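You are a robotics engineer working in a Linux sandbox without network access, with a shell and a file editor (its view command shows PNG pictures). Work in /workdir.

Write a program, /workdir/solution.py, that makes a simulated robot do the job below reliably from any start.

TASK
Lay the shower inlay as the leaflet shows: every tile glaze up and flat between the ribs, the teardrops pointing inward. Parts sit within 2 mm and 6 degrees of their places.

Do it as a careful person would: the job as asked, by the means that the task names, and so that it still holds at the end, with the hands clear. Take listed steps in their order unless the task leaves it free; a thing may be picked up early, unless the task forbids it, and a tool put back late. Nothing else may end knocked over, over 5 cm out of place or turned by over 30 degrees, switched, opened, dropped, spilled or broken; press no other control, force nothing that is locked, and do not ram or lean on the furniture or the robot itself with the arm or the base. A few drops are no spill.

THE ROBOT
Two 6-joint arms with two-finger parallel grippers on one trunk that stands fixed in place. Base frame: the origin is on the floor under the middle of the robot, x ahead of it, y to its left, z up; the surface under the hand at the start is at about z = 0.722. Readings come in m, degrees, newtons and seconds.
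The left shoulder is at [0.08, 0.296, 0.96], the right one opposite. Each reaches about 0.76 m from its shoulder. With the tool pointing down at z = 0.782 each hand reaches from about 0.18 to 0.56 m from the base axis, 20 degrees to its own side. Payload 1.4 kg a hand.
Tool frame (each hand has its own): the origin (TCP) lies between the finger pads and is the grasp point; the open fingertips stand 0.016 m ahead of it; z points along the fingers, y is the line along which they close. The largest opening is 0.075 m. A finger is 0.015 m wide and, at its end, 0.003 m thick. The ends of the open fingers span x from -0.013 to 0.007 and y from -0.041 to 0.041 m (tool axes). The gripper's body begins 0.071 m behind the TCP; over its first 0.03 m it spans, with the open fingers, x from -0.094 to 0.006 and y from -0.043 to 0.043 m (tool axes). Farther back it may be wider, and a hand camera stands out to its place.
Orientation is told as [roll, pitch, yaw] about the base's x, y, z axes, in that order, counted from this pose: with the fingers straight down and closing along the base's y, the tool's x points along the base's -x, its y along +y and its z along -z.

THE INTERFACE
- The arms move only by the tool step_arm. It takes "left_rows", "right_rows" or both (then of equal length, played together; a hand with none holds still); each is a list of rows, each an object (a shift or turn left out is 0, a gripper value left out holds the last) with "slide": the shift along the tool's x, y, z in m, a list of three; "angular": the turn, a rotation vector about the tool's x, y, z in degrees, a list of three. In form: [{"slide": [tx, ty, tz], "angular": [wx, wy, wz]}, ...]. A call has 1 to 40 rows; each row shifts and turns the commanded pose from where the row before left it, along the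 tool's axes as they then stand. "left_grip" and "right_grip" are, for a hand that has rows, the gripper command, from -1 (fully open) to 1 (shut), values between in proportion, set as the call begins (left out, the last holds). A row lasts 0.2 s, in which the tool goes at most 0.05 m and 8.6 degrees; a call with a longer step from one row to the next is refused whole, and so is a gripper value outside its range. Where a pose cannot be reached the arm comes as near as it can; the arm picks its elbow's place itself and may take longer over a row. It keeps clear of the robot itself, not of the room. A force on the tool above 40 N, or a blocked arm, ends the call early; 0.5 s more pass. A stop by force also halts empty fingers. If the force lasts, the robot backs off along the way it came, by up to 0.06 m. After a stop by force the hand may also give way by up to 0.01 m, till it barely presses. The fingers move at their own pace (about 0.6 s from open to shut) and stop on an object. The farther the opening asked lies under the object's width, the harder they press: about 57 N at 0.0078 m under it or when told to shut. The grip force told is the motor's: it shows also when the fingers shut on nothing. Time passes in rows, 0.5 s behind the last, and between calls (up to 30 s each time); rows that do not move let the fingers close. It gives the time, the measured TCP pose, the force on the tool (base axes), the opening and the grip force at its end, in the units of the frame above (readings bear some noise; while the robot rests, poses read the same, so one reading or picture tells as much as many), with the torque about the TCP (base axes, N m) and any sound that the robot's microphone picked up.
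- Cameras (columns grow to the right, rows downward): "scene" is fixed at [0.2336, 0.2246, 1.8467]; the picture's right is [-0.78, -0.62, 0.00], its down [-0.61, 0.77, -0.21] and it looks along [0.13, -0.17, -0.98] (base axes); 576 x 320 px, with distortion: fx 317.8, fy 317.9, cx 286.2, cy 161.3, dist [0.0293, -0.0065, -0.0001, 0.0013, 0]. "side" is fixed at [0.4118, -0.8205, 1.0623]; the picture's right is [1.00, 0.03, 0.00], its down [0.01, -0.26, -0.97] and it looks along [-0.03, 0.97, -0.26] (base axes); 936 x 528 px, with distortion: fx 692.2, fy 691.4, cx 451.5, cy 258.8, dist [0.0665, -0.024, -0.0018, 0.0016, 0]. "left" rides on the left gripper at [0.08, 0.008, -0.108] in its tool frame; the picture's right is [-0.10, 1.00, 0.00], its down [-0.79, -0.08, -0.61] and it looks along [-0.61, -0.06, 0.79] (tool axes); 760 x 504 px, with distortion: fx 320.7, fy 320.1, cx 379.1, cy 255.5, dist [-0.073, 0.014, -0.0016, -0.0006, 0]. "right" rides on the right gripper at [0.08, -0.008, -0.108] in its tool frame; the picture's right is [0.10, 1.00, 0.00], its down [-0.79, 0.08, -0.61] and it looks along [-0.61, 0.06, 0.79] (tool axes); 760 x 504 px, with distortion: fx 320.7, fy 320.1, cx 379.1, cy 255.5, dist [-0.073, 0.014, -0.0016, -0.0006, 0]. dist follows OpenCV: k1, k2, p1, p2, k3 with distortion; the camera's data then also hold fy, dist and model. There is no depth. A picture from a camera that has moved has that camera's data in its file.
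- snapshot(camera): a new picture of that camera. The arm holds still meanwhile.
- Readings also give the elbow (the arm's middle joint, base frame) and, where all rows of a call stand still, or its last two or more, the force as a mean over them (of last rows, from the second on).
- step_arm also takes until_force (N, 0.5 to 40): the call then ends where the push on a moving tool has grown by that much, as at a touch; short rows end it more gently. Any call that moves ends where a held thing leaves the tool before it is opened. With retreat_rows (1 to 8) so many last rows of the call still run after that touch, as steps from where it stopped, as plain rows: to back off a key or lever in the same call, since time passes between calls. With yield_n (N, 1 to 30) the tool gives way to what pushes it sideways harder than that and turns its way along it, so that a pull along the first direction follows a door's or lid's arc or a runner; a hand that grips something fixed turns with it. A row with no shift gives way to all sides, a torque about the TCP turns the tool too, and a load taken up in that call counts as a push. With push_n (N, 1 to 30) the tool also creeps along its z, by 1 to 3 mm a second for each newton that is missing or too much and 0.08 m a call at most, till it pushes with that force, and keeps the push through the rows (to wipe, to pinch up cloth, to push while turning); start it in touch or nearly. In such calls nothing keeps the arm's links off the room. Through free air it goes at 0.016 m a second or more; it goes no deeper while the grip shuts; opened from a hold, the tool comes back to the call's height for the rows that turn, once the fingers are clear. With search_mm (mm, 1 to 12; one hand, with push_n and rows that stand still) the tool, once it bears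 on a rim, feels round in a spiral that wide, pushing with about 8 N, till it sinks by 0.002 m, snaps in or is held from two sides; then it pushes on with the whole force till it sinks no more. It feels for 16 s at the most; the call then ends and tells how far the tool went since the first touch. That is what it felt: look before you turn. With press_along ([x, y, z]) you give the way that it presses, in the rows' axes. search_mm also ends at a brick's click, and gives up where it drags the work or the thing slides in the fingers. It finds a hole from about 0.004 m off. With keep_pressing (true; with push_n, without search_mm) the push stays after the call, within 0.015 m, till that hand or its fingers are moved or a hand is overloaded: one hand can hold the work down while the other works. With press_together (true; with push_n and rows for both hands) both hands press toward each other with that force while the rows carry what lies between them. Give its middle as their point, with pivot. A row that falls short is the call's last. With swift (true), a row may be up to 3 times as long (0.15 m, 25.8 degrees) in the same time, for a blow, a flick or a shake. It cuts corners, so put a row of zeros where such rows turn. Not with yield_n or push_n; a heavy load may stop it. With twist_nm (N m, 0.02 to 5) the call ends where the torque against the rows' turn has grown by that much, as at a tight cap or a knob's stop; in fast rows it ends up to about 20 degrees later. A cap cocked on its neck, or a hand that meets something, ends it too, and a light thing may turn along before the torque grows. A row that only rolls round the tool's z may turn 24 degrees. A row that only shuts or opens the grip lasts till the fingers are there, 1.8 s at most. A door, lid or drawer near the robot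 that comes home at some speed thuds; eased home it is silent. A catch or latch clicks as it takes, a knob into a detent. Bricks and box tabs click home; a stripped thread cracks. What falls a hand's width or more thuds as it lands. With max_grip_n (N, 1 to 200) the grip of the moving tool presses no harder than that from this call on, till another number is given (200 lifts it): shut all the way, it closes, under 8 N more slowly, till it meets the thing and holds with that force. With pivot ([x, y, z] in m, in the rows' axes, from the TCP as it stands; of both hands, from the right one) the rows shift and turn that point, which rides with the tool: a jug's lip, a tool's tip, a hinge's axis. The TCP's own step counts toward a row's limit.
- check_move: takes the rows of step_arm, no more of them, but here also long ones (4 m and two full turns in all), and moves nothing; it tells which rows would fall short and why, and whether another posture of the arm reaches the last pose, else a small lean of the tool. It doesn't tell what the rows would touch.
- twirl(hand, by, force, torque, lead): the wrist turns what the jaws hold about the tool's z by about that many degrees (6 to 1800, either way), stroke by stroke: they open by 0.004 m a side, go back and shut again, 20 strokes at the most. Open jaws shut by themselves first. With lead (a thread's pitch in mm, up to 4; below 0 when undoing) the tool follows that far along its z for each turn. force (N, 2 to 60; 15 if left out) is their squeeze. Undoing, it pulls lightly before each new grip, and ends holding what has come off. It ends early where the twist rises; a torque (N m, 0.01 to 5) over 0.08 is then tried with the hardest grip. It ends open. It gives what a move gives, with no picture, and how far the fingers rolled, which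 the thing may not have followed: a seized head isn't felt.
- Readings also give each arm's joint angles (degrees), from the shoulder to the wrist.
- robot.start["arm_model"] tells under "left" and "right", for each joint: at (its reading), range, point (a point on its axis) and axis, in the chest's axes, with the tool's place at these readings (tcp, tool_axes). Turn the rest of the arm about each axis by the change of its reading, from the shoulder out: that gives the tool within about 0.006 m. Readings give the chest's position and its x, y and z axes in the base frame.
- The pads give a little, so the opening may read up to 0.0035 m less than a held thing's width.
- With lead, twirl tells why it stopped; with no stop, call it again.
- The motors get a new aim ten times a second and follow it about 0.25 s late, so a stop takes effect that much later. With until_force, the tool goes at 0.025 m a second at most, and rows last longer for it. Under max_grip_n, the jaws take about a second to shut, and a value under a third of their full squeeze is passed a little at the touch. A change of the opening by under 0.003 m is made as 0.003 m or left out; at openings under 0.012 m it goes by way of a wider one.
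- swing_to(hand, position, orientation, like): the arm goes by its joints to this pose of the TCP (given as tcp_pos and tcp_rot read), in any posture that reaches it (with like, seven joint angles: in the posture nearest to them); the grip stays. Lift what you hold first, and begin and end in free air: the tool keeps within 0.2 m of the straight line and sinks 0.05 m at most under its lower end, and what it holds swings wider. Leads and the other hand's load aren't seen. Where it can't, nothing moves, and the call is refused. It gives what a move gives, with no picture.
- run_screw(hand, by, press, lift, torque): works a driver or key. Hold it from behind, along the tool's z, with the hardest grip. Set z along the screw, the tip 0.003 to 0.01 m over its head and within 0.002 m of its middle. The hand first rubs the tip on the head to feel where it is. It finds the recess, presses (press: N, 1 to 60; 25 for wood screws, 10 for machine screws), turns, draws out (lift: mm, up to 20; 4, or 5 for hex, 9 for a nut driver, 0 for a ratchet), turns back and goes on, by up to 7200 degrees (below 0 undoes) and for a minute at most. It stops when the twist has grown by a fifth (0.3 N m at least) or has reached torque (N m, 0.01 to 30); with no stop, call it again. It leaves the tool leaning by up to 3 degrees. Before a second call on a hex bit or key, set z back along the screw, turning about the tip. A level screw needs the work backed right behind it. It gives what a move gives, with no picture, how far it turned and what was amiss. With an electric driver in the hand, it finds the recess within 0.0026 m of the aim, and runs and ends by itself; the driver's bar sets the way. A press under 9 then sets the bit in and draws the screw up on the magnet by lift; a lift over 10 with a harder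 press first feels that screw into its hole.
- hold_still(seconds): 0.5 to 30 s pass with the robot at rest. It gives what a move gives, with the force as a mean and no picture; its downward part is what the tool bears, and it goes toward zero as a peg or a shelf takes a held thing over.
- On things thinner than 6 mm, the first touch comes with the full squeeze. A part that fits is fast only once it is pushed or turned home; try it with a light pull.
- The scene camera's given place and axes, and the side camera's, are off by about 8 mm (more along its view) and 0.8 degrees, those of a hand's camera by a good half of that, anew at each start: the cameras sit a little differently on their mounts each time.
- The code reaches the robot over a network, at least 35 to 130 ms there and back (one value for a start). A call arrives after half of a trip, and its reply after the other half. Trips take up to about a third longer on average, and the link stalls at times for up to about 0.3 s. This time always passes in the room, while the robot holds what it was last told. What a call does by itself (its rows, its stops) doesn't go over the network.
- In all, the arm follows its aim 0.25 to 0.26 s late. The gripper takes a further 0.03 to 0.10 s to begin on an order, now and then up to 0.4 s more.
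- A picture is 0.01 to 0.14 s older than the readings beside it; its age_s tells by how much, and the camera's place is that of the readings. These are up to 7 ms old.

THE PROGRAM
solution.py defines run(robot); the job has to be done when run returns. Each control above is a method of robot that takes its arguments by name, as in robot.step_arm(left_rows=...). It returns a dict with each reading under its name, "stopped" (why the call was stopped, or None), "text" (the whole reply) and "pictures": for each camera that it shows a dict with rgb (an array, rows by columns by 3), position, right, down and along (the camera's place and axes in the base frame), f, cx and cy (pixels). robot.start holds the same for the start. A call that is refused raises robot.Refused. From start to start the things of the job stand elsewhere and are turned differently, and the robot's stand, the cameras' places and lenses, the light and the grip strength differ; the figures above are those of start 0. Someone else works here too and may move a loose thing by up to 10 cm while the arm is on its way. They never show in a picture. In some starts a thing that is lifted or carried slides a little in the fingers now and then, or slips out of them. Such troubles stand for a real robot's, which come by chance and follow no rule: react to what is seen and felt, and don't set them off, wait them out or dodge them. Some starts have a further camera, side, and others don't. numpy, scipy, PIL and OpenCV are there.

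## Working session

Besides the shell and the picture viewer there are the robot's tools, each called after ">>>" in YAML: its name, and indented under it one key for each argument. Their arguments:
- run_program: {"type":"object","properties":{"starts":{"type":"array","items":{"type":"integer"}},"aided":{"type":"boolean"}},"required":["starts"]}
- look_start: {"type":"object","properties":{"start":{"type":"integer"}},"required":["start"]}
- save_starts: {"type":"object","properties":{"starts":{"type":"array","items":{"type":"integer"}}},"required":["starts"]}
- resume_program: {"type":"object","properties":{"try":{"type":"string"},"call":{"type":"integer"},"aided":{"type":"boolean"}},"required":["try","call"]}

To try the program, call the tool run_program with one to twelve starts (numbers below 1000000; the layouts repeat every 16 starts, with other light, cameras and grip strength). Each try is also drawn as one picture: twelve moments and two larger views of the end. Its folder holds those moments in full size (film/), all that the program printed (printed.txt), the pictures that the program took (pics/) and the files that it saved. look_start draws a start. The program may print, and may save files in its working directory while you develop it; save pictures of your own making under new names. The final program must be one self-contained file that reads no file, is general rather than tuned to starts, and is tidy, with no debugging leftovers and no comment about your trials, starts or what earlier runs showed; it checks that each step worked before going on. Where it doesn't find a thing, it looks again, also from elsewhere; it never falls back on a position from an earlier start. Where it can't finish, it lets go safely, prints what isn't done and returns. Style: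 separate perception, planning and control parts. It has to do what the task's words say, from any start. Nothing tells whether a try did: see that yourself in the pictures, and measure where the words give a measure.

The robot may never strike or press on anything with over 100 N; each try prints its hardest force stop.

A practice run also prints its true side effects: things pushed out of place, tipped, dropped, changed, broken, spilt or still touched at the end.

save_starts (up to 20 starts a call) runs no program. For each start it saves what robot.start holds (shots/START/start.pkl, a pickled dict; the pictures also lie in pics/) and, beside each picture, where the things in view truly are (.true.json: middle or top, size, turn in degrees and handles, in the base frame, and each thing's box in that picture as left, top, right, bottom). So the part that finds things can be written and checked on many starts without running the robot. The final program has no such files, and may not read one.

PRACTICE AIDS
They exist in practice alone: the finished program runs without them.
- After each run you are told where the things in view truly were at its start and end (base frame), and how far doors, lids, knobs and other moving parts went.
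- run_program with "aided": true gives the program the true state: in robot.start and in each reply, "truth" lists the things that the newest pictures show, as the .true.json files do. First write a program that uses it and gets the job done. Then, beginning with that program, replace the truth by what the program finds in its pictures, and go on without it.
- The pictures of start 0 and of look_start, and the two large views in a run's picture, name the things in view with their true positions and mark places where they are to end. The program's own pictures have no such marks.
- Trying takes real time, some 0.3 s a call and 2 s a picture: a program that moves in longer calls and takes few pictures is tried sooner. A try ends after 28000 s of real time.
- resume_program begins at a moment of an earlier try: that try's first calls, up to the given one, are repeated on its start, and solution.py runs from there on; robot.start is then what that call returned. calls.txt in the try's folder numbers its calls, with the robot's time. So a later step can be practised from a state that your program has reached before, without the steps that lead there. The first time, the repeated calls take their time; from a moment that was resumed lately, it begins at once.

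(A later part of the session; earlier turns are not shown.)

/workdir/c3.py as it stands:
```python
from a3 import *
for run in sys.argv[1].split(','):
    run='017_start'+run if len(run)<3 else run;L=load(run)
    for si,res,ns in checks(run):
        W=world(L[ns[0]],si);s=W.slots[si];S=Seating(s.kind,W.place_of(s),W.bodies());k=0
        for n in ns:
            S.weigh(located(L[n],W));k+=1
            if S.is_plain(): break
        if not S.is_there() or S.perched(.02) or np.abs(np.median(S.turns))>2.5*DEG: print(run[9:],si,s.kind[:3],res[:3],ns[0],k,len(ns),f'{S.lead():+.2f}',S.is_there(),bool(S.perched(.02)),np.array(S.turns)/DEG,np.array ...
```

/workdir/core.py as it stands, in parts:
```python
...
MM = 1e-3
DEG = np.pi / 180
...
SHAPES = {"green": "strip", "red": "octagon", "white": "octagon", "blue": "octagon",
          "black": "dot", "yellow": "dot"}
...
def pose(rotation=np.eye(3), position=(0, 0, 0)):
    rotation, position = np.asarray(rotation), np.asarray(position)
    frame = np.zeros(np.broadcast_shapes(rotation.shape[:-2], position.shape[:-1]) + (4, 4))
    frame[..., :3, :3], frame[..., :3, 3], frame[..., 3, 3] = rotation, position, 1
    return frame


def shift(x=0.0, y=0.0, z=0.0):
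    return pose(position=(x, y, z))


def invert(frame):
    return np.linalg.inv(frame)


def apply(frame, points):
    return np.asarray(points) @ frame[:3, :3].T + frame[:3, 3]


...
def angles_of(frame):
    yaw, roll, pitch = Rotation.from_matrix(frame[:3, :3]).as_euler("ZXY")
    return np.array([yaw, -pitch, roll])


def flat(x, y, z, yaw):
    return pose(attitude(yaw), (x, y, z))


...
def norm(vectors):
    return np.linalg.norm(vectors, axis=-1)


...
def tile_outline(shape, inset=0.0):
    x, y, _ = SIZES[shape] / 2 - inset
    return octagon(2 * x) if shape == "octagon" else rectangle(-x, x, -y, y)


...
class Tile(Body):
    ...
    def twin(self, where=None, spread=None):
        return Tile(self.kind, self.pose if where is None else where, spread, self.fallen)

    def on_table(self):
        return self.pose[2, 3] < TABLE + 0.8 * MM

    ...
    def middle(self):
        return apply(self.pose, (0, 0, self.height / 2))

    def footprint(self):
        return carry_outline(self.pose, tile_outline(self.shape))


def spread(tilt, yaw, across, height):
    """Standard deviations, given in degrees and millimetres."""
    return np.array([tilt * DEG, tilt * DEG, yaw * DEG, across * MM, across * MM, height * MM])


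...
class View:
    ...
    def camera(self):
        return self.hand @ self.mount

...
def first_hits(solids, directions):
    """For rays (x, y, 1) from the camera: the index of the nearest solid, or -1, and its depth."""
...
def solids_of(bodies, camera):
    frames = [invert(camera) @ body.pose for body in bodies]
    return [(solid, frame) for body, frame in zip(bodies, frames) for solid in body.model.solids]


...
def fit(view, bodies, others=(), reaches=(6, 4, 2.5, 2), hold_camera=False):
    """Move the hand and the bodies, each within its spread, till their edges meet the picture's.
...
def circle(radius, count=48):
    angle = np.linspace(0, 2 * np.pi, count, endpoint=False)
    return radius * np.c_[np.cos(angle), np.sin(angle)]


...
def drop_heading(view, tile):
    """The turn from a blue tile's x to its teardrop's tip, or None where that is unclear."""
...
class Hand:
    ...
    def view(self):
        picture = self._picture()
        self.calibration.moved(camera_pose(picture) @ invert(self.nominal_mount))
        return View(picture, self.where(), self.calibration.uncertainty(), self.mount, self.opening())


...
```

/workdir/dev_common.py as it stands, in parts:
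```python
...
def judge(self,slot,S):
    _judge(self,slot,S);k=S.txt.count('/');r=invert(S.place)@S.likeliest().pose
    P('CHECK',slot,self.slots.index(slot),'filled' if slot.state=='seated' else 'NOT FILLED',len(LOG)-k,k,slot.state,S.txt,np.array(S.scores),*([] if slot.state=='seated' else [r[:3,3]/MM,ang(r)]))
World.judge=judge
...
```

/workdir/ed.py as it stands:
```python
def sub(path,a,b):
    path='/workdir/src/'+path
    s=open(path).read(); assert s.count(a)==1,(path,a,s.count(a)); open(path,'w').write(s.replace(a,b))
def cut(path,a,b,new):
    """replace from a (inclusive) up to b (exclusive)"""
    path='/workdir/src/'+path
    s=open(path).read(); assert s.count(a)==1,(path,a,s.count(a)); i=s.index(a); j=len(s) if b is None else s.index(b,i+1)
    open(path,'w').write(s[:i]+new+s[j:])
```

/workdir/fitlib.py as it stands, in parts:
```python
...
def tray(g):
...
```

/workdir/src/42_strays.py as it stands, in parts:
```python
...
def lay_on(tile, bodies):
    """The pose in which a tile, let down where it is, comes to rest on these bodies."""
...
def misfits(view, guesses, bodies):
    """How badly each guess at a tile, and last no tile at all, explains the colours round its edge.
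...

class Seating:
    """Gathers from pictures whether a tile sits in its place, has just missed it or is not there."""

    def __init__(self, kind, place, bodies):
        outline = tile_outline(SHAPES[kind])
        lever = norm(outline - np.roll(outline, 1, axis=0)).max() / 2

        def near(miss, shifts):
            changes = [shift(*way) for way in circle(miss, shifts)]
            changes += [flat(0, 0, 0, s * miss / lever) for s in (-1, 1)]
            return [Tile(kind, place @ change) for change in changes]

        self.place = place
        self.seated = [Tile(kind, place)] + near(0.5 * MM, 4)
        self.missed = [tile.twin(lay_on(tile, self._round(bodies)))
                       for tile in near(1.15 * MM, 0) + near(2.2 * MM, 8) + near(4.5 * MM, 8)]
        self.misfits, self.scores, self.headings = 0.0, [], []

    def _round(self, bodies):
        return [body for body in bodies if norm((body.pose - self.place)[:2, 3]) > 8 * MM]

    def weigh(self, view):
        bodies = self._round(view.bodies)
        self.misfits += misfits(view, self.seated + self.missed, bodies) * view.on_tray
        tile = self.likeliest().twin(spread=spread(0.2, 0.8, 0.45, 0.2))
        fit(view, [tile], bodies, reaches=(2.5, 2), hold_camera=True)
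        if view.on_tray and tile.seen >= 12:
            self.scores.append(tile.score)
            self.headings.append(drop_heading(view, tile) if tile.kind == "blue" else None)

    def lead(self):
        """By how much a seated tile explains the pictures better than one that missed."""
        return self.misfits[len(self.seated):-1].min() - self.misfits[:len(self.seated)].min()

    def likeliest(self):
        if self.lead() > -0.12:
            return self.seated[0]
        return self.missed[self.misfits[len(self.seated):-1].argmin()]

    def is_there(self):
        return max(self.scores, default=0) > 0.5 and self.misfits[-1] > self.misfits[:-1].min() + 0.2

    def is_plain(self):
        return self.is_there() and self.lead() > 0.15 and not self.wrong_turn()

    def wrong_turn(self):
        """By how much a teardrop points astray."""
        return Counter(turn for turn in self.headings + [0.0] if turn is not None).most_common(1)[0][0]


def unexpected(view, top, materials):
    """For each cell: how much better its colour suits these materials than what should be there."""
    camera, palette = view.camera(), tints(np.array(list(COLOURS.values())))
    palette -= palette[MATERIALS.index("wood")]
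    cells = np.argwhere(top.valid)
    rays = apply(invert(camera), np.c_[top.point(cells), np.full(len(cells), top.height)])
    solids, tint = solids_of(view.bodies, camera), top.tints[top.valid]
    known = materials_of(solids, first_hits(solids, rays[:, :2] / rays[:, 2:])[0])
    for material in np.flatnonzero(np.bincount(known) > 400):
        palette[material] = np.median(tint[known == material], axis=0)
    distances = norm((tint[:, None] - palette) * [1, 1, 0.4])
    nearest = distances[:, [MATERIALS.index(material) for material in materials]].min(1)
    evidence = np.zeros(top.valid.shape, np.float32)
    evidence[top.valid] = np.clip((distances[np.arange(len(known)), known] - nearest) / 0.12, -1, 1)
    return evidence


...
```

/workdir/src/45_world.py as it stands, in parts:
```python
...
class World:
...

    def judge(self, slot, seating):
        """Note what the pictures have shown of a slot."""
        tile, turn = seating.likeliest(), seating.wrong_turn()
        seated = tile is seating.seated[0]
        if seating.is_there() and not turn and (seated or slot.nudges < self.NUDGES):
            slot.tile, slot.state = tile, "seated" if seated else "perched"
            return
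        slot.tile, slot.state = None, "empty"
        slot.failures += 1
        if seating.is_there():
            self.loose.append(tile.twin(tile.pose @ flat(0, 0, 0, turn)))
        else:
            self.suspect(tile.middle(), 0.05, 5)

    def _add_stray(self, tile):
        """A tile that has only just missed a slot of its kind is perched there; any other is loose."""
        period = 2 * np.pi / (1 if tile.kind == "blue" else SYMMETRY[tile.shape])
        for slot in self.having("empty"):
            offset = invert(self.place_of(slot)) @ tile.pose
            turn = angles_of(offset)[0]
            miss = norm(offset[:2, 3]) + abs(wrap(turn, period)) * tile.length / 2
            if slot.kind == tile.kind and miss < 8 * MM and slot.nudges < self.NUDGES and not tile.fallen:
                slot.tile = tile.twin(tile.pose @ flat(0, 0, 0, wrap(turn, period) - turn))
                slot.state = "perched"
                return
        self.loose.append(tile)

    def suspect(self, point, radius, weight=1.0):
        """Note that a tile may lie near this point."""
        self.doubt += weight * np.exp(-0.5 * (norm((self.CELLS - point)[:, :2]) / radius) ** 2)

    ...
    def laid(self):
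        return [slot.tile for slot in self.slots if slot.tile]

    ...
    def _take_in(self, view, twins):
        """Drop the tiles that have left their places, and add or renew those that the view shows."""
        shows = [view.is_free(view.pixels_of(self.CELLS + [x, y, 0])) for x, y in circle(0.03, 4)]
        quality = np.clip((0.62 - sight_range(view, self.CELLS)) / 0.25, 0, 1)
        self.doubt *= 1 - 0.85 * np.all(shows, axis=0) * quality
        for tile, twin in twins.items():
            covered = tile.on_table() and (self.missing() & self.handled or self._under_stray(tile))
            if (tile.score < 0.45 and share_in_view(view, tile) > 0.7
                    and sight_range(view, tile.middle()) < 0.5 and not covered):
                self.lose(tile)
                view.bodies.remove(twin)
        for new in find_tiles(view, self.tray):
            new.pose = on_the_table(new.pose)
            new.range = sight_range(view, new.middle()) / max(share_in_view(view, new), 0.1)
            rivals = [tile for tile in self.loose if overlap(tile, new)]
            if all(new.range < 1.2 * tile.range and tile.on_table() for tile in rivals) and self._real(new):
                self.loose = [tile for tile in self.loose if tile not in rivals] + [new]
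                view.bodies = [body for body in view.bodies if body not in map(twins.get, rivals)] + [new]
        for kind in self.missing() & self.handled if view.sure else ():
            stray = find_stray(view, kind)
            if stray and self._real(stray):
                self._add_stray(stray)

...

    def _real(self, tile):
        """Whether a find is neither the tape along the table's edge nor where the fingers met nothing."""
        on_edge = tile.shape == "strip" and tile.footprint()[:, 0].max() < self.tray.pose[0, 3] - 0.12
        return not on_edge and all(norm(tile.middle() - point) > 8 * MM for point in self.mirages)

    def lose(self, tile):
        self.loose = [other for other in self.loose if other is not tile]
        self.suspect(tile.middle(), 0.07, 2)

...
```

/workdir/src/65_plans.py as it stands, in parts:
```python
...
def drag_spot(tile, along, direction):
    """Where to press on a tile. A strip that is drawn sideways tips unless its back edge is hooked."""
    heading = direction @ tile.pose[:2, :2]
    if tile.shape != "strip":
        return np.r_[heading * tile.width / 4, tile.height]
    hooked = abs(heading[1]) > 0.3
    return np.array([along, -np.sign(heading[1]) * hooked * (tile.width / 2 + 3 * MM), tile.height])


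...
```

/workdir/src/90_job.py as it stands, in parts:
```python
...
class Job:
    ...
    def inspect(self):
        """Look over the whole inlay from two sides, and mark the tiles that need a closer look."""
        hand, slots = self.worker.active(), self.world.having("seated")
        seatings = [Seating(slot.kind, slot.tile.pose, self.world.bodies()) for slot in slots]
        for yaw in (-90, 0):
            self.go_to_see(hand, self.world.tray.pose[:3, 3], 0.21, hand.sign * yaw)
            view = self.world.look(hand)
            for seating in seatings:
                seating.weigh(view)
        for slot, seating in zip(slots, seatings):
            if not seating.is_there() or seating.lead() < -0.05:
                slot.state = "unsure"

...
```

```bash
cd /workdir && sed -i "s#path='/workdir/src/'+path#path='/workdir/'+path if path.startswith(('src/','dev_')) else '/workdir/src/'+path#" ed.py && python - <<'E'
from ed import *
cut('src/42_strays.py','class Seating:','def unexpected(','''class Seating:
    """Gathers from pictures whether a tile sits in its place, has just missed it or is not there."""

    def __init__(self, kind, place, bodies):
        outline = tile_outline(SHAPES[kind])
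        lever = norm(outline - np.roll(outline, 1, axis=0)).max() / 2

        def near(miss, shifts):
            changes = [shift(*way) for way in circle(miss, shifts)]
            changes += [flat(0, 0, 0, s * miss / lever) for s in (-1, 1)]
            return [Tile(kind, place @ change) for change in changes]

        self.place = place
        self.seated = [Tile(kind, place)] + near(0.5 * MM, 4)
        self.missed = [tile.twin(lay_on(tile, self._round(bodies)))
                       for tile in near(2.2 * MM, 8) + near(4.5 * MM, 8)]
        self.misfits, self.scores, self.turns, self.headings = 0.0, [], [], []

    def _round(self, bodies):
        return [body for body in bodies if norm((body.pose - self.place)[:2, 3]) > 8 * MM]

    def _nearest_miss(self):
        return self.missed[self.misfits[len(self.seated):-1].argmin()]

    def weigh(self, view):
        bodies = self._round(view.bodies)
        self.misfits += misfits(view, self.seated + self.missed, bodies) * view.on_tray
        tile = self.seated[0] if self.lead() > -0.12 else self._nearest_miss()
        tile = tile.twin(spread=spread(0.5, 6, 0.6, 0.4))
        fit(view, [tile], bodies, reaches=(4, 3, 2.5, 2), hold_camera=True)
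        if view.on_tray and tile.seen >= 12:
            self.scores.append(tile.score)
            self.turns.append(angles_of(invert(self.place) @ tile.pose)[0])
            self.headings.append(drop_heading(view, tile) if tile.kind == "blue" else None)

    def lead(self):
        """By how much a seated tile explains the pictures better than one that missed."""
        return self.misfits[len(self.seated):-1].min() - self.misfits[:len(self.seated)].min()

    def perched(self, least):
        """The tile as it rests on a rib, or None if it is square in its pocket with this lead."""
        turn = np.median(self.turns or [0.0])
        if self.lead() > -0.2 and abs(turn) > 3.7 * DEG:
            return self.seated[0].twin(self.place @ flat(0, 0, 2 * MM, turn))
        return self._nearest_miss() if self.lead() < least else None

    def is_there(self):
        return max(self.scores, default=0) > 0.5 and self.misfits[-1] > self.misfits[:-1].min() + 0.2

    def is_plain(self):
        return self.is_there() and not self.perched(0.15) and not self.wrong_turn()

    def wrong_turn(self):
        """By how much a teardrop points astray."""
        return Counter(turn for turn in self.headings + [0.0] if turn is not None).most_common(1)[0][0]


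''')
cut('src/45_world.py','    def judge(','    def _add_stray(','''    def judge(self, slot, seating):
        """Note what the pictures have shown of a slot; a tile that has been nudged is doubted less."""
        perched, turn = seating.perched(0.02 - 0.05 * slot.nudges), seating.wrong_turn()
        tile = perched or seating.seated[0]
        if seating.is_there() and not turn and (not perched or slot.nudges < self.NUDGES):
            slot.tile, slot.state = tile, "perched" if perched else "seated"
            return
        slot.tile, slot.state = None, "empty"
        slot.failures += 1
        if seating.is_there():
            self.loose.append(tile.twin(tile.pose @ flat(0, 0, 0, turn)))
        else:
            self.suspect(tile.middle(), 0.05, 5)

''')
sub('src/90_job.py','if not seating.is_there() or seating.lead() < -0.05:','if not seating.is_there() or seating.perched(-0.05):')
sub('src/65_plans.py','''    """Where to press on a tile. A strip that is drawn sideways tips unless its back edge is hooked."""''','''    """Where to press on a tile so that it does not tip; a strip is drawn sideways by its back edge."""''')
sub('src/65_plans.py','return np.r_[heading * tile.width / 4, tile.height]','return np.r_[heading * (tile.width / 2 - 14 * MM), tile.height]')
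sub('src/45_world.py','''            if all(new.range < 1.2 * tile.range and tile.on_table() for tile in rivals) and self._real(new):
''','''            nearer = all(new.range < 1.2 * tile.range and tile.on_table() for tile in rivals)
            if nearer and self._real(view, new):
''')
sub('src/45_world.py','if stray and self._real(stray):','if stray and self._real(view, stray):')
cut('src/45_world.py','    def _real(','    def lose(','''    def _real(self, view, tile):
        """Whether a find is not a laid tile, the tape on the table's edge, or where the fingers met nothing."""
        top = apply(invert(view.camera()) @ tile.pose, [(0, 0, tile.height)])
        behind = first_hits(solids_of(self.laid(), view.camera()), top[:, :2] / top[:, 2:])[1] < top[:, 2]
        on_edge = tile.shape == "strip" and tile.footprint()[:, 0].max() < self.tray.pose[0, 3] - 0.12
        return not (behind[0] or on_edge or any(norm(tile.middle() - point) < 8 * MM for point in self.mirages))

''')
sub('dev_common.py',"r=invert(S.place)@S.likeliest().pose","r=invert(S.place)@(S.perched(99)).pose")
sub('dev_common.py',"S.txt,np.array(S.scores),","S.txt,np.array(S.scores),np.array(S.turns)/DEG,")
E
python build.py dev_common.py; python c3.py 0,1,3,6,9,11,019_start12
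```

```text
True 2587 lines
1 15 bla NOT 277 3 3 -0.63 True True [ 0.89 -6.91  1.16] [0.58 0.31 0.51]
6 14 bla NOT 1031 3 3 -0.04 False True [ 0.46 -0.1  -1.16] [0.68 0.75 0.88]
6 14 bla NOT 1044 3 3 +0.55 False False [ 1.6  -1.29  0.24] [0.33 0.88 0.7 ]
6 14 bla fil 1056 3 3 +0.55 False False [ 3.08 -1.23  1.13] [0.32 0.86 0.92]
6 15 bla NOT 1123 3 3 -0.88 True True [ 0.51  0.33 -2.66] [0.17 0.64 0.21]
9 3 red fil 123 1 1 +0.02 True True [-0.05] [0.99]
11 18 yel NOT 311 3 3 -0.87 True True [-0.37  0.07 -2.98] [0.7 1.  1. ]
12 18 yel fil 254 3 3 +0.02 True True [4.59 5.77 5.22] [0.75 0.84 1.  ]
```

>>> run_program:
  starts: [30,31,32,33,34,35,36,37,38,39,40,41]
  aided: false

```text
start 30: the program ran to its end; ended at 2636 s after 1850 calls; force stops 0; side effects: none; picture: runs/020_start30/film.png
truly, at the start (base frame, m): teardrop tile middle [0.373, -0.23, 0.727], turned 175.0 degrees; white octagon tile middle [0.593, -0.136, 0.727], turned -73.0 degrees; white octagon tile middle [0.491, 0.322, 0.727], turned -90.0 degrees; teardrop tile middle [0.385, 0.208, 0.727], turned 161.0 degrees; white octagon tile middle [0.357, -0.141, 0.727], turned -95.0 degrees; red octagon tile middle [0.61, -0.223, 0.727], turned 94.0 degrees; red octagon tile middle [0.37, 0.336, 0.727], turned -107.0 degrees; white octagon tile middle [0.458, -0.127, 0.727], turned -19.0 degrees; teardrop tile middle [0.59, 0.215, 0.727], turned 168.0 degrees; white octagon tile middle [0.473, 0.237, 0.727], turned -114.0 degrees; white octagon tile middle [0.564, 0.317, 0.727], turned -86.0 degrees; teardrop tile middle [0.507, -0.258, 0.727], turned -121.0 degrees; black dot tile middle [0.437, -0.272, 0.727], turned -121.0 degrees; yellow dot tile middle [0.486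, 0.459, 0.727], turned 130.0 degrees; black dot tile middle [0.485, -0.348, 0.727], turned -121.0 degrees; black dot tile middle [0.579, 0.438, 0.727], turned -113.0 degrees
truly, at the end (base frame, m): teardrop tile middle [0.373, -0.23, 0.727], turned 175.0 degrees; white octagon tile middle [0.593, -0.136, 0.727], turned -73.0 degrees; white octagon tile middle [0.491, 0.322, 0.727], turned -90.0 degrees; teardrop tile middle [0.385, 0.208, 0.727], turned 161.0 degrees; white octagon tile middle [0.357, -0.141, 0.727], turned -95.0 degrees; red octagon tile middle [0.595, -0.227, 0.727], turned 90.0 degrees; red octagon tile middle [0.41, 0.291, 0.727], turned -174.0 degrees; white octagon tile middle [0.458, -0.127, 0.727], turned -19.0 degrees; teardrop tile middle [0.587, 0.231, 0.727], turned 173.0 degrees; white octagon tile middle [0.473, 0.237, 0.727], turned -114.0 degrees; white octagon tile middle [0.564, 0.317, 0.727], turned -86.0 degrees; teardrop tile middle [0.507, -0.258, 0.727], turned -121.0 degrees; black dot tile middle [0.437, -0.272, 0.727], turned -121.0 degrees; yellow dot tile middle [0.486, 0.459, 0.727], turned 130.0 degrees; black dot tile middle [0.485, -0.348, 0.727], turned -121.0 degrees; black dot tile middle [0.579, 0.438, 0.727], turned -113.0 degrees
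Not done: green tile at (94, 0) mm in the tray (unsure).
Not done: green tile at (-94, 0) mm in the tray (unsure).
Not done: red tile at (0, 28) mm in the tray (empty).
Not done: red tile at (0, -28) mm in the tray (empty).
Not done: white tile at (0, 86) mm in the tray (empty).
Not done: white tile at (0, -86) mm in the tray (empty).
Not done: white tile at (57, 28) mm in the tray (empty).
Not done: white tile at (57, -28) mm in the tray (empty).
Not done: white tile at (-57, 28) mm in the tray (empty).
Not done: white tile at (-57, -28) mm in the tray (empty).
Not done: blue tile at (57, 86) mm in the tray (empty).
Not done: blue tile at (57, -86) mm in the tray (empty).
Not done: blue tile at (-57, 86) mm in the tray (empty).
Not done: blue tile at (-57, -86) mm in the tray (empty).
Not done: black tile at (28, 57) mm in the tray (empty).
Not done: black tile at (28, -57) mm in the tray (empty).
Not done: black tile at (-28, 57) mm in the tray (empty).
Not done: black tile at (-28, -57) mm in the tray (empty).
Not done: yellow tile at (28, 0) mm in the tray (empty).
Not done: yellow tile at (-28, 0) mm in the tray (empty).

start 31: the program ran to its end; ended at 2647 s after 1641 calls; force stops 0; side effects: none; picture: runs/020_start31/film.png
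truly, at the start (base frame, m): teardrop tile middle [0.413, -0.258, 0.727], turned 180.0 degrees; white octagon tile middle [0.578, -0.155, 0.727], turned -91.0 degrees; white octagon tile middle [0.479, 0.32, 0.727], turned -174.0 degrees; teardrop tile middle [0.399, 0.208, 0.727], turned 98.0 degrees; white octagon tile middle [0.388, -0.151, 0.727], turned 17.0 degrees; red octagon tile middle [0.64, -0.246, 0.727], turned -169.0 degrees; red octagon tile middle [0.403, 0.301, 0.727], turned -92.0 degrees; white octagon tile middle [0.475, -0.138, 0.727], turned -72.0 degrees; teardrop tile middle [0.696, 0.11, 0.727], turned -144.0 degrees; white octagon tile middle [0.583, 0.217, 0.727], turned -122.0 degrees; white octagon tile middle [0.589, 0.323, 0.727], turned -97.0 degrees; teardrop tile middle [0.498, -0.246, 0.727], turned -103.0 degrees; black dot tile middle [0.521, -0.342, 0.727], turned -87.0 degrees; yellow dot tile middle [0.381, 0.364, 0.727], turned 104.0 degrees; black dot tile middle [0.395, -0.37, 0.727], turned -83.0 degrees; black dot tile middle [0.545, 0.407, 0.727], turned -23.0 degrees
truly, at the end (base frame, m): teardrop tile middle [0.413, -0.258, 0.727], turned 180.0 degrees; white octagon tile middle [0.578, -0.155, 0.727], turned -91.0 degrees; white octagon tile middle [0.479, 0.32, 0.727], turned -174.0 degrees; teardrop tile middle [0.399, 0.208, 0.727], turned 98.0 degrees; white octagon tile middle [0.388, -0.151, 0.727], turned 17.0 degrees; red octagon tile middle [0.618, -0.222, 0.727], turned -176.0 degrees; red octagon tile middle [0.504, 0.225, 0.727], turned -85.0 degrees; white octagon tile middle [0.475, -0.138, 0.727], turned -72.0 degrees; teardrop tile middle [0.696, 0.11, 0.727], turned -144.0 degrees; white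 octagon tile middle [0.582, 0.224, 0.727], turned -126.0 degrees; white octagon tile middle [0.589, 0.323, 0.727], turned -97.0 degrees; teardrop tile middle [0.498, -0.246, 0.727], turned -103.0 degrees; black dot tile middle [0.521, -0.342, 0.727], turned -87.0 degrees; yellow dot tile middle [0.381, 0.364, 0.727], turned 104.0 degrees; black dot tile middle [0.395, -0.37, 0.727], turned -83.0 degrees; black dot tile middle [0.545, 0.407, 0.727], turned -23.0 degrees
Not done: green tile at (94, 0) mm in the tray (unsure).
Not done: green tile at (-94, 0) mm in the tray (unsure).
Not done: red tile at (0, 28) mm in the tray (empty).
Not done: red tile at (0, -28) mm in the tray (empty).
Not done: white tile at (0, 86) mm in the tray (empty).
Not done: white tile at (0, -86) mm in the tray (empty).
Not done: white tile at (57, 28) mm in the tray (empty).
Not done: white tile at (57, -28) mm in the tray (empty).
Not done: white tile at (-57, 28) mm in the tray (empty).
Not done: white tile at (-57, -28) mm in the tray (empty).
Not done: blue tile at (57, 86) mm in the tray (empty).
Not done: blue tile at (57, -86) mm in the tray (empty).
Not done: blue tile at (-57, 86) mm in the tray (empty).
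Not done: blue tile at (-57, -86) mm in the tray (empty).
Not done: black tile at (28, 57) mm in the tray (empty).
Not done: black tile at (28, -57) mm in the tray (empty).
Not done: black tile at (-28, 57) mm in the tray (empty).
Not done: black tile at (-28, -57) mm in the tray (empty).
Not done: yellow tile at (28, 0) mm in the tray (empty).
Not done: yellow tile at (-28, 0) mm in the tray (empty).

start 32: the program ran to its end; ended at 896 s after 552 calls; force stops 0; side effects: none; picture: runs/020_start32/film.png
truly, at the start (base frame, m): teardrop tile middle [0.288, -0.143, 0.727], turned 15.0 degrees; white octagon tile middle [0.486, -0.044, 0.727], turned -91.0 degrees; white octagon tile middle [0.385, 0.423, 0.727], turned -92.0 degrees; teardrop tile middle [0.299, 0.321, 0.727], turned 90.0 degrees; white octagon tile middle [0.295, -0.026, 0.727], turned -79.0 degrees; red octagon tile middle [0.565, -0.144, 0.727], turned -90.0 degrees; red octagon tile middle [0.261, 0.401, 0.727], turned -104.0 degrees; white octagon tile middle [0.408, -0.059, 0.727], turned -89.0 degrees; teardrop tile middle [0.612, 0.214, 0.727], turned -149.0 degrees; white octagon tile middle [0.498, 0.342, 0.727], turned -88.0 degrees; white octagon tile middle [0.461, 0.421, 0.727], turned -79.0 degrees; teardrop tile middle [0.411, -0.144, 0.727], turned -172.0 degrees; black dot tile middle [0.349, -0.244, 0.727], turned -110.0 degrees; yellow dot tile middle [0.373, 0.536, 0.727], turned -71.0 degrees; black dot tile middle [0.279, -0.239, 0.727], turned -84.0 degrees; black dot tile middle [0.366, 0.481, 0.727], turned -65.0 degrees
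truly, at the end (base frame, m): teardrop tile middle [0.344, 0.056, 0.739], turned 46.0 degrees; white octagon tile middle [0.401, 0.057, 0.739], turned -90.0 degrees; white octagon tile middle [0.343, 0.17, 0.739], turned -90.0 degrees; teardrop tile middle [0.342, 0.227, 0.739], turned -43.0 degrees; white octagon tile middle [0.457, 0.115, 0.739], turned -89.0 degrees; red octagon tile middle [0.401, 0.114, 0.739], turned -89.0 degrees; red octagon tile middle [0.4, 0.17, 0.739], turned -89.0 degrees; white octagon tile middle [0.343, 0.113, 0.739], turned -90.0 degrees; teardrop tile middle [0.457, 0.228, 0.739], turned -135.0 degrees; white octagon tile middle [0.4, 0.227, 0.739], turned -90.0 degrees; white octagon tile middle [0.457, 0.171, 0.739], turned -88.0 degrees; teardrop tile middle [0.458, 0.058, 0.739], turned 135.0 degrees; black dot tile middle [0.371, 0.198, 0.739], turned -135.0 degrees; yellow dot tile middle [0.429, 0.142, 0.739], turned -46.0 degrees; black dot tile middle [0.372, 0.085, 0.739], turned -45.0 degrees; black dot tile middle [0.428, 0.199, 0.739], turned -44.0 degrees
The inlay is laid.

start 33: the program ran to its end; ended at 977 s after 646 calls; force stops 0; side effects: none; picture: runs/020_start33/film.png
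truly, at the start (base frame, m): teardrop tile middle [0.414, -0.259, 0.727], turned 109.0 degrees; white octagon tile middle [0.609, -0.152, 0.727], turned -60.0 degrees; white octagon tile middle [0.501, 0.331, 0.727], turned -73.0 degrees; teardrop tile middle [0.405, 0.226, 0.727], turned -140.0 degrees; white octagon tile middle [0.402, -0.158, 0.727], turned -93.0 degrees; red octagon tile middle [0.597, -0.256, 0.727], turned -101.0 degrees; red octagon tile middle [0.39, 0.34, 0.727], turned -101.0 degrees; white octagon tile middle [0.508, -0.146, 0.727], turned -93.0 degrees; teardrop tile middle [0.586, 0.239, 0.727], turned -176.0 degrees; white octagon tile middle [0.505, 0.253, 0.727], turned -93.0 degrees; white octagon tile middle [0.587, 0.323, 0.727], turned -110.0 degrees; teardrop tile middle [0.496, -0.229, 0.727], turned -95.0 degrees; black dot tile middle [0.488, -0.35, 0.727], turned -67.0 degrees; yellow dot tile middle [0.524, 0.421, 0.727], turned -96.0 degrees; black dot tile middle [0.366, -0.339, 0.727], turned 157.0 degrees; black dot tile middle [0.568, 0.395, 0.727], turned -124.0 degrees
truly, at the end (base frame, m): teardrop tile middle [0.557, -0.046, 0.739], turned 136.0 degrees; white octagon tile middle [0.557, 0.011, 0.739], turned -46.0 degrees; white octagon tile middle [0.443, 0.069, 0.739], turned -90.0 degrees; teardrop tile middle [0.443, 0.125, 0.739], turned -45.0 degrees; white octagon tile middle [0.5, -0.045, 0.739], turned -90.0 degrees; red octagon tile middle [0.5, 0.011, 0.739], turned -90.0 degrees; red octagon tile middle [0.5, 0.068, 0.739], turned -135.0 degrees; white octagon tile middle [0.443, 0.012, 0.739], turned -90.0 degrees; teardrop tile middle [0.556, 0.125, 0.739], turned -134.0 degrees; white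 octagon tile middle [0.5, 0.125, 0.739], turned -90.0 degrees; white octagon tile middle [0.557, 0.068, 0.739], turned -91.0 degrees; teardrop tile middle [0.443, -0.046, 0.739], turned 44.0 degrees; black dot tile middle [0.471, -0.017, 0.739], turned -42.0 degrees; yellow dot tile middle [0.471, 0.04, 0.739], turned -135.0 degrees; black dot tile middle [0.471, 0.097, 0.739], turned 135.0 degrees; black dot tile middle [0.529, 0.097, 0.739], turned -136.0 degrees
The inlay is laid.

start 34: the program ran to its end; ended at 853 s after 531 calls; force stops 0; side effects: none; picture: runs/020_start34/film.png
truly, at the start (base frame, m): teardrop tile middle [0.315, -0.192, 0.727], turned -179.0 degrees; white octagon tile middle [0.536, -0.096, 0.727], turned 18.0 degrees; white octagon tile middle [0.398, 0.371, 0.727], turned -89.0 degrees; teardrop tile middle [0.265, 0.261, 0.727], turned 100.0 degrees; white octagon tile middle [0.272, -0.108, 0.727], turned -88.0 degrees; red octagon tile middle [0.545, -0.206, 0.727], turned -84.0 degrees; red octagon tile middle [0.285, 0.348, 0.727], turned -177.0 degrees; white octagon tile middle [0.424, -0.105, 0.727], turned -99.0 degrees; teardrop tile middle [0.472, 0.255, 0.727], turned 1.0 degrees; white octagon tile middle [0.384, 0.284, 0.727], turned -100.0 degrees; white octagon tile middle [0.529, 0.39, 0.727], turned -92.0 degrees; teardrop tile middle [0.449, -0.206, 0.727], turned -89.0 degrees; black dot tile middle [0.374, -0.23, 0.727], turned -109.0 degrees; yellow dot tile middle [0.47, 0.383, 0.727], turned -17.0 degrees; black dot tile middle [0.384, -0.287, 0.727], turned -120.0 degrees; black dot tile middle [0.459, 0.479, 0.727], turned -64.0 degrees
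truly, at the end (base frame, m): teardrop tile middle [0.342, 0.004, 0.739], turned 45.0 degrees; white octagon tile middle [0.457, 0.061, 0.739], turned 0.0 degrees; white octagon tile middle [0.457, 0.119, 0.739], turned -90.0 degrees; teardrop tile middle [0.457, 0.176, 0.739], turned -135.0 degrees; white octagon tile middle [0.343, 0.061, 0.739], turned -90.0 degrees; red octagon tile middle [0.4, 0.061, 0.739], turned -89.0 degrees; red octagon tile middle [0.4, 0.119, 0.739], turned -180.0 degrees; white octagon tile middle [0.4, 0.005, 0.739], turned -91.0 degrees; teardrop tile middle [0.343, 0.176, 0.739], turned -46.0 degrees; white octagon tile middle [0.343, 0.118, 0.739], turned -90.0 degrees; white octagon tile middle [0.4, 0.176, 0.739], turned -89.0 degrees; teardrop tile middle [0.457, 0.004, 0.739], turned 135.0 degrees; black dot tile middle [0.428, 0.033, 0.739], turned -46.0 degrees; yellow dot tile middle [0.428, 0.09, 0.739], turned -45.0 degrees; black dot tile middle [0.372, 0.033, 0.739], turned -135.0 degrees; black dot tile middle [0.429, 0.148, 0.739], turned -45.0 degrees
The inlay is laid.

start 35: the program ran to its end; ended at 814 s after 519 calls; force stops 0; side effects: none; picture: runs/020_start35/film.png
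truly, at the start (base frame, m): teardrop tile middle [0.26, -0.304, 0.727], turned -47.0 degrees; white octagon tile middle [0.521, -0.102, 0.727], turned -60.0 degrees; white octagon tile middle [0.332, 0.296, 0.727], turned -79.0 degrees; teardrop tile middle [0.237, 0.179, 0.727], turned 112.0 degrees; white octagon tile middle [0.23, -0.215, 0.727], turned -94.0 degrees; red octagon tile middle [0.507, -0.312, 0.727], turned -129.0 degrees; red octagon tile middle [0.232, 0.27, 0.727], turned -109.0 degrees; white octagon tile middle [0.448, -0.223, 0.727], turned -66.0 degrees; teardrop tile middle [0.546, 0.132, 0.727], turned 152.0 degrees; white octagon tile middle [0.404, 0.165, 0.727], turned -77.0 degrees; white octagon tile middle [0.424, 0.262, 0.727], turned -102.0 degrees; teardrop tile middle [0.318, -0.206, 0.727], turned -103.0 degrees; black dot tile middle [0.42, -0.337, 0.727], turned -51.0 degrees; yellow dot tile middle [0.385, 0.367, 0.727], turned -54.0 degrees; black dot tile middle [0.209, -0.397, 0.727], turned -64.0 degrees; black dot tile middle [0.302, 0.383, 0.727], turned -99.0 degrees
truly, at the end (base frame, m): teardrop tile middle [0.295, 0.073, 0.739], turned -47.0 degrees; white octagon tile middle [0.35, -0.098, 0.739], turned -46.0 degrees; white octagon tile middle [0.294, 0.016, 0.739], turned -91.0 degrees; teardrop tile middle [0.292, -0.098, 0.739], turned 44.0 degrees; white octagon tile middle [0.293, -0.041, 0.739], turned -92.0 degrees; red octagon tile middle [0.35, -0.042, 0.739], turned -136.0 degrees; red octagon tile middle [0.351, 0.015, 0.739], turned -136.0 degrees; white octagon tile middle [0.407, -0.043, 0.739], turned -46.0 degrees; teardrop tile middle [0.409, 0.071, 0.739], turned -136.0 degrees;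 white octagon tile middle [0.408, 0.014, 0.739], turned -91.0 degrees; white octagon tile middle [0.352, 0.072, 0.739], turned -91.0 degrees; teardrop tile middle [0.406, -0.1, 0.739], turned 134.0 degrees; black dot tile middle [0.38, 0.043, 0.739], turned -46.0 degrees; yellow dot tile middle [0.379, -0.014, 0.739], turned -47.0 degrees; black dot tile middle [0.321, -0.07, 0.739], turned -46.0 degrees; black dot tile middle [0.324, 0.044, 0.739], turned -136.0 degrees
The inlay is laid.

start 36: the program ran to its end; ended at 775 s after 499 calls; force stops 0; side effects: none; picture: runs/020_start36/film.png
truly, at the start (base frame, m): teardrop tile middle [0.281, -0.165, 0.727], turned -178.0 degrees; white octagon tile middle [0.477, -0.042, 0.727], turned -103.0 degrees; white octagon tile middle [0.409, 0.445, 0.727], turned -89.0 degrees; teardrop tile middle [0.298, 0.318, 0.727], turned 57.0 degrees; white octagon tile middle [0.265, -0.086, 0.727], turned -100.0 degrees; red octagon tile middle [0.502, -0.148, 0.727], turned -88.0 degrees; red octagon tile middle [0.32, 0.428, 0.727], turned 150.0 degrees; white octagon tile middle [0.365, -0.033, 0.727], turned -83.0 degrees; teardrop tile middle [0.495, 0.317, 0.727], turned -161.0 degrees; white octagon tile middle [0.383, 0.34, 0.727], turned -80.0 degrees; white octagon tile middle [0.531, 0.418, 0.727], turned -96.0 degrees; teardrop tile middle [0.377, -0.149, 0.727], turned 19.0 degrees; black dot tile middle [0.374, -0.261, 0.727], turned -76.0 degrees; yellow dot tile middle [0.473, 0.451, 0.727], turned -108.0 degrees; black dot tile middle [0.423, -0.26, 0.727], turned -108.0 degrees; black dot tile middle [0.483, 0.507, 0.727], turned 22.0 degrees
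truly, at the end (base frame, m): teardrop tile middle [0.457, 0.054, 0.739], turned 135.0 degrees; white octagon tile middle [0.4, 0.055, 0.739], turned -90.0 degrees; white octagon tile middle [0.457, 0.168, 0.739], turned -90.0 degrees; teardrop tile middle [0.343, 0.226, 0.739], turned -44.0 degrees; white octagon tile middle [0.343, 0.111, 0.739], turned -90.0 degrees; red octagon tile middle [0.4, 0.111, 0.739], turned -90.0 degrees; red octagon tile middle [0.4, 0.168, 0.739], turned 134.0 degrees; white octagon tile middle [0.457, 0.111, 0.739], turned -90.0 degrees; teardrop tile middle [0.457, 0.225, 0.739], turned -135.0 degrees; white octagon tile middle [0.342, 0.168, 0.739], turned -90.0 degrees; white octagon tile middle [0.4, 0.225, 0.739], turned -90.0 degrees; teardrop tile middle [0.343, 0.054, 0.739], turned 45.0 degrees; black dot tile middle [0.371, 0.083, 0.739], turned -45.0 degrees; yellow dot tile middle [0.428, 0.139, 0.739], turned -135.0 degrees; black dot tile middle [0.371, 0.196, 0.739], turned -135.0 degrees; black dot tile middle [0.428, 0.197, 0.739], turned 45.0 degrees
The inlay is laid.

start 37: the program ran to its end; ended at 911 s after 532 calls; force stops 0; side effects: none; picture: runs/020_start37/film.png
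truly, at the start (base frame, m): teardrop tile middle [0.331, -0.307, 0.727], turned -155.0 degrees; white octagon tile middle [0.559, -0.183, 0.727], turned -100.0 degrees; white octagon tile middle [0.434, 0.263, 0.727], turned -83.0 degrees; teardrop tile middle [0.343, 0.17, 0.727], turned 107.0 degrees; white octagon tile middle [0.317, -0.178, 0.727], turned -87.0 degrees; red octagon tile middle [0.552, -0.31, 0.727], turned -111.0 degrees; red octagon tile middle [0.331, 0.272, 0.727], turned -78.0 degrees; white octagon tile middle [0.474, -0.187, 0.727], turned -68.0 degrees; teardrop tile middle [0.532, 0.183, 0.727], turned 169.0 degrees; white octagon tile middle [0.425, 0.185, 0.727], turned -101.0 degrees; white octagon tile middle [0.552, 0.268, 0.727], turned -95.0 degrees; teardrop tile middle [0.438, -0.275, 0.727], turned -76.0 degrees; black dot tile middle [0.44, -0.347, 0.727], turned -62.0 degrees; yellow dot tile middle [0.443, 0.374, 0.727], turned 150.0 degrees; black dot tile middle [0.411, -0.394, 0.727], turned -99.0 degrees; black dot tile middle [0.495, 0.37, 0.727], turned -27.0 degrees
truly, at the end (base frame, m): teardrop tile middle [0.507, -0.096, 0.739], turned 135.0 degrees; white octagon tile middle [0.45, -0.096, 0.739], turned -90.0 degrees; white octagon tile middle [0.393, 0.019, 0.739], turned -90.0 degrees; teardrop tile middle [0.393, -0.096, 0.739], turned 45.0 degrees; white octagon tile middle [0.393, -0.04, 0.739], turned -90.0 degrees; red octagon tile middle [0.45, -0.039, 0.739], turned -90.0 degrees; red octagon tile middle [0.45, 0.018, 0.739], turned -90.0 degrees; white octagon tile middle [0.507, -0.039, 0.739], turned -46.0 degrees; teardrop tile middle [0.507, 0.075, 0.739], turned -135.0 degrees; white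 octagon tile middle [0.507, 0.018, 0.739], turned -135.0 degrees; white octagon tile middle [0.45, 0.075, 0.739], turned -90.0 degrees; teardrop tile middle [0.392, 0.075, 0.739], turned -45.0 degrees; black dot tile middle [0.422, 0.047, 0.739], turned -46.0 degrees; yellow dot tile middle [0.421, -0.011, 0.739], turned 135.0 degrees; black dot tile middle [0.421, -0.067, 0.739], turned -135.0 degrees; black dot tile middle [0.479, 0.047, 0.739], turned -45.0 degrees
The inlay is laid.

start 38: the program ran to its end; ended at 1546 s after 1131 calls; force stops 2, the hardest at 40 N; side effects: none; picture: runs/020_start38/film.png
truly, at the start (base frame, m): teardrop tile middle [0.413, -0.135, 0.727], turned 167.0 degrees; white octagon tile middle [0.621, -0.064, 0.727], turned -86.0 degrees; white octagon tile middle [0.501, 0.435, 0.727], turned -98.0 degrees; teardrop tile middle [0.397, 0.332, 0.727], turned -53.0 degrees; white octagon tile middle [0.395, -0.043, 0.727], turned -100.0 degrees; red octagon tile middle [0.569, -0.155, 0.727], turned -100.0 degrees; red octagon tile middle [0.396, 0.417, 0.727], turned -79.0 degrees; white octagon tile middle [0.518, -0.062, 0.727], turned -106.0 degrees; teardrop tile middle [0.581, 0.345, 0.727], turned -172.0 degrees; white octagon tile middle [0.498, 0.307, 0.727], turned -94.0 degrees; white octagon tile middle [0.669, 0.38, 0.727], turned -80.0 degrees; teardrop tile middle [0.491, -0.165, 0.727], turned -96.0 degrees; black dot tile middle [0.512, -0.226, 0.727], turned -79.0 degrees; yellow dot tile middle [0.416, 0.481, 0.727], turned -89.0 degrees; black dot tile middle [0.371, -0.232, 0.727], turned -120.0 degrees; black dot tile middle [0.585, 0.531, 0.727], turned -81.0 degrees
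truly, at the end (base frame, m): teardrop tile middle [0.557, 0.055, 0.739], turned 135.0 degrees; white octagon tile middle [0.442, 0.169, 0.739], turned -90.0 degrees; white octagon tile middle [0.557, 0.169, 0.739], turned -90.0 degrees; teardrop tile middle [0.443, 0.226, 0.739], turned -45.0 degrees; white octagon tile middle [0.5, 0.054, 0.739], turned -90.0 degrees; red octagon tile middle [0.5, 0.112, 0.739], turned -90.0 degrees; red octagon tile middle [0.5, 0.168, 0.739], turned -90.0 degrees; white octagon tile middle [0.442, 0.112, 0.739], turned -90.0 degrees; teardrop tile middle [0.557, 0.226, 0.739], turned -135.0 degrees; white octagon tile middle [0.5, 0.225, 0.739], turned -90.0 degrees; white octagon tile middle [0.557, 0.111, 0.739], turned -45.0 degrees; teardrop tile middle [0.443, 0.054, 0.739], turned 45.0 degrees; black dot tile middle [0.471, 0.083, 0.739], turned -44.0 degrees; yellow dot tile middle [0.471, 0.14, 0.739], turned -45.0 degrees; black dot tile middle [0.528, 0.197, 0.739], turned -135.0 degrees; black dot tile middle [0.471, 0.197, 0.739], turned -44.0 degrees
The inlay is laid.

start 39: the program ran to its end; ended at 2667 s after 1788 calls; force stops 0; side effects: none; picture: runs/020_start39/film.png
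truly, at the start (base frame, m): teardrop tile middle [0.35, -0.211, 0.727], turned -162.0 degrees; white octagon tile middle [0.538, -0.085, 0.727], turned 134.0 degrees; white octagon tile middle [0.449, 0.388, 0.727], turned 45.0 degrees; teardrop tile middle [0.341, 0.274, 0.727], turned 105.0 degrees; white octagon tile middle [0.35, -0.092, 0.727], turned -66.0 degrees; red octagon tile middle [0.636, -0.138, 0.727], turned -126.0 degrees; red octagon tile middle [0.324, 0.392, 0.727], turned -78.0 degrees; white octagon tile middle [0.443, -0.081, 0.727], turned -79.0 degrees; teardrop tile middle [0.535, 0.267, 0.727], turned -116.0 degrees; white octagon tile middle [0.441, 0.282, 0.727], turned -82.0 degrees; white octagon tile middle [0.56, 0.392, 0.727], turned 30.0 degrees; teardrop tile middle [0.458, -0.199, 0.727], turned -93.0 degrees; black dot tile middle [0.551, -0.302, 0.727], turned -83.0 degrees; yellow dot tile middle [0.522, 0.496, 0.727], turned -57.0 degrees; black dot tile middle [0.399, -0.289, 0.727], turned -102.0 degrees; black dot tile middle [0.455, 0.487, 0.727], turned -115.0 degrees
truly, at the end (base frame, m): teardrop tile middle [0.35, -0.211, 0.727], turned -162.0 degrees; white octagon tile middle [0.538, -0.085, 0.727], turned 134.0 degrees; white octagon tile middle [0.449, 0.388, 0.727], turned 45.0 degrees; teardrop tile middle [0.341, 0.274, 0.727], turned 105.0 degrees; white octagon tile middle [0.35, -0.092, 0.727], turned -66.0 degrees; red octagon tile middle [0.539, -0.171, 0.727], turned -138.0 degrees; red octagon tile middle [0.385, 0.456, 0.727], turned -91.0 degrees; white octagon tile middle [0.443, -0.081, 0.727], turned -79.0 degrees; teardrop tile middle [0.535, 0.267, 0.727], turned -116.0 degrees;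 white octagon tile middle [0.441, 0.282, 0.727], turned -82.0 degrees; white octagon tile middle [0.56, 0.392, 0.727], turned 30.0 degrees; teardrop tile middle [0.458, -0.199, 0.727], turned -93.0 degrees; black dot tile middle [0.551, -0.302, 0.727], turned -83.0 degrees; yellow dot tile middle [0.522, 0.496, 0.727], turned -57.0 degrees; black dot tile middle [0.399, -0.289, 0.727], turned -102.0 degrees; black dot tile middle [0.455, 0.487, 0.727], turned -115.0 degrees
Not done: red tile at (0, 28) mm in the tray (empty).
Not done: red tile at (0, -28) mm in the tray (empty).
Not done: white tile at (0, 86) mm in the tray (empty).
Not done: white tile at (0, -86) mm in the tray (empty).
Not done: white tile at (57, 28) mm in the tray (empty).
Not done: white tile at (57, -28) mm in the tray (empty).
Not done: white tile at (-57, 28) mm in the tray (empty).
Not done: white tile at (-57, -28) mm in the tray (empty).
Not done: blue tile at (57, 86) mm in the tray (empty).
Not done: blue tile at (57, -86) mm in the tray (empty).
Not done: blue tile at (-57, 86) mm in the tray (empty).
Not done: blue tile at (-57, -86) mm in the tray (empty).
Not done: black tile at (28, 57) mm in the tray (empty).
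Not done: black tile at (28, -57) mm in the tray (empty).
Not done: black tile at (-28, 57) mm in the tray (empty).
Not done: black tile at (-28, -57) mm in the tray (empty).
Not done: yellow tile at (28, 0) mm in the tray (empty).
Not done: yellow tile at (-28, 0) mm in the tray (empty).

start 40: the program ran to its end; ended at 1034 s after 667 calls; force stops 0; side effects: none; picture: runs/020_start40/film.png
truly, at the start (base frame, m): teardrop tile middle [0.412, -0.213, 0.727], turned 6.0 degrees; white octagon tile middle [0.613, -0.099, 0.727], turned -92.0 degrees; white octagon tile middle [0.496, 0.368, 0.727], turned -78.0 degrees; teardrop tile middle [0.367, 0.28, 0.727], turned 102.0 degrees; white octagon tile middle [0.369, -0.09, 0.727], turned -81.0 degrees; red octagon tile middle [0.58, -0.184, 0.727], turned -80.0 degrees; red octagon tile middle [0.359, 0.386, 0.727], turned -100.0 degrees; white octagon tile middle [0.475, -0.076, 0.727], turned -86.0 degrees; teardrop tile middle [0.578, 0.268, 0.727], turned -152.0 degrees; white octagon tile middle [0.472, 0.281, 0.727], turned -98.0 degrees; white octagon tile middle [0.582, 0.377, 0.727], turned -121.0 degrees; teardrop tile middle [0.5, -0.194, 0.727], turned -96.0 degrees; black dot tile middle [0.531, -0.27, 0.727], turned 170.0 degrees; yellow dot tile middle [0.54, 0.497, 0.727], turned -104.0 degrees; black dot tile middle [0.35, -0.19, 0.727], turned -56.0 degrees; black dot tile middle [0.452, 0.459, 0.727], turned -131.0 degrees
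truly, at the end (base frame, m): teardrop tile middle [0.557, 0.005, 0.739], turned 134.0 degrees; white octagon tile middle [0.443, 0.061, 0.739], turned -90.0 degrees; white octagon tile middle [0.443, 0.118, 0.739], turned -90.0 degrees; teardrop tile middle [0.444, 0.176, 0.739], turned -45.0 degrees; white octagon tile middle [0.499, 0.004, 0.739], turned -90.0 degrees; red octagon tile middle [0.5, 0.061, 0.739], turned -89.0 degrees; red octagon tile middle [0.5, 0.118, 0.739], turned -90.0 degrees; white octagon tile middle [0.557, 0.119, 0.739], turned -89.0 degrees; teardrop tile middle [0.557, 0.175, 0.739], turned -135.0 degrees; white octagon tile middle [0.557, 0.062, 0.739], turned -134.0 degrees; white octagon tile middle [0.5, 0.175, 0.739], turned -135.0 degrees; teardrop tile middle [0.443, 0.005, 0.739], turned 45.0 degrees; black dot tile middle [0.471, 0.033, 0.739], turned -135.0 degrees; yellow dot tile middle [0.528, 0.09, 0.739], turned -135.0 degrees; black dot tile middle [0.529, 0.147, 0.739], turned -45.0 degrees; black dot tile middle [0.471, 0.146, 0.739], turned -135.0 degrees
The inlay is laid.

start 41: the program ran to its end; ended at 829 s after 513 calls; force stops 0; side effects: none; picture: runs/020_start41/film.png
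truly, at the start (base frame, m): teardrop tile middle [0.227, -0.229, 0.727], turned -180.0 degrees; white octagon tile middle [0.529, -0.036, 0.727], turned -62.0 degrees; white octagon tile middle [0.339, 0.34, 0.727], turned -82.0 degrees; teardrop tile middle [0.215, 0.222, 0.727], turned 98.0 degrees; white octagon tile middle [0.243, -0.141, 0.727], turned -98.0 degrees; red octagon tile middle [0.457, -0.144, 0.727], turned -102.0 degrees; red octagon tile middle [0.242, 0.324, 0.727], turned -107.0 degrees; white octagon tile middle [0.348, -0.146, 0.727], turned -98.0 degrees; teardrop tile middle [0.448, 0.242, 0.727], turned -175.0 degrees; white octagon tile middle [0.325, 0.226, 0.727], turned -160.0 degrees; white octagon tile middle [0.442, 0.34, 0.727], turned -103.0 degrees; teardrop tile middle [0.474, -0.243, 0.727], turned -92.0 degrees; black dot tile middle [0.362, -0.274, 0.727], turned -50.0 degrees; yellow dot tile middle [0.381, 0.41, 0.727], turned -96.0 degrees; black dot tile middle [0.234, -0.337, 0.727], turned -77.0 degrees; black dot tile middle [0.418, 0.445, 0.727], turned -89.0 degrees
truly, at the end (base frame, m): teardrop tile middle [0.407, -0.045, 0.739], turned 135.0 degrees; white octagon tile middle [0.407, 0.012, 0.739], turned -134.0 degrees; white octagon tile middle [0.35, 0.125, 0.739], turned -90.0 degrees; teardrop tile middle [0.293, -0.046, 0.739], turned 45.0 degrees; white octagon tile middle [0.293, 0.011, 0.739], turned -90.0 degrees; red octagon tile middle [0.35, 0.012, 0.739], turned -90.0 degrees; red octagon tile middle [0.35, 0.068, 0.739], turned -90.0 degrees; white octagon tile middle [0.35, -0.045, 0.739], turned -89.0 degrees; teardrop tile middle [0.407, 0.125, 0.739], turned -135.0 degrees; white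 octagon tile middle [0.293, 0.068, 0.739], turned -180.0 degrees; white octagon tile middle [0.407, 0.069, 0.739], turned -89.0 degrees; teardrop tile middle [0.293, 0.126, 0.739], turned -46.0 degrees; black dot tile middle [0.321, -0.016, 0.739], turned -45.0 degrees; yellow dot tile middle [0.378, 0.04, 0.739], turned -135.0 degrees; black dot tile middle [0.321, 0.097, 0.739], turned -136.0 degrees; black dot tile middle [0.379, 0.097, 0.739], turned -46.0 degrees
The inlay is laid.
```

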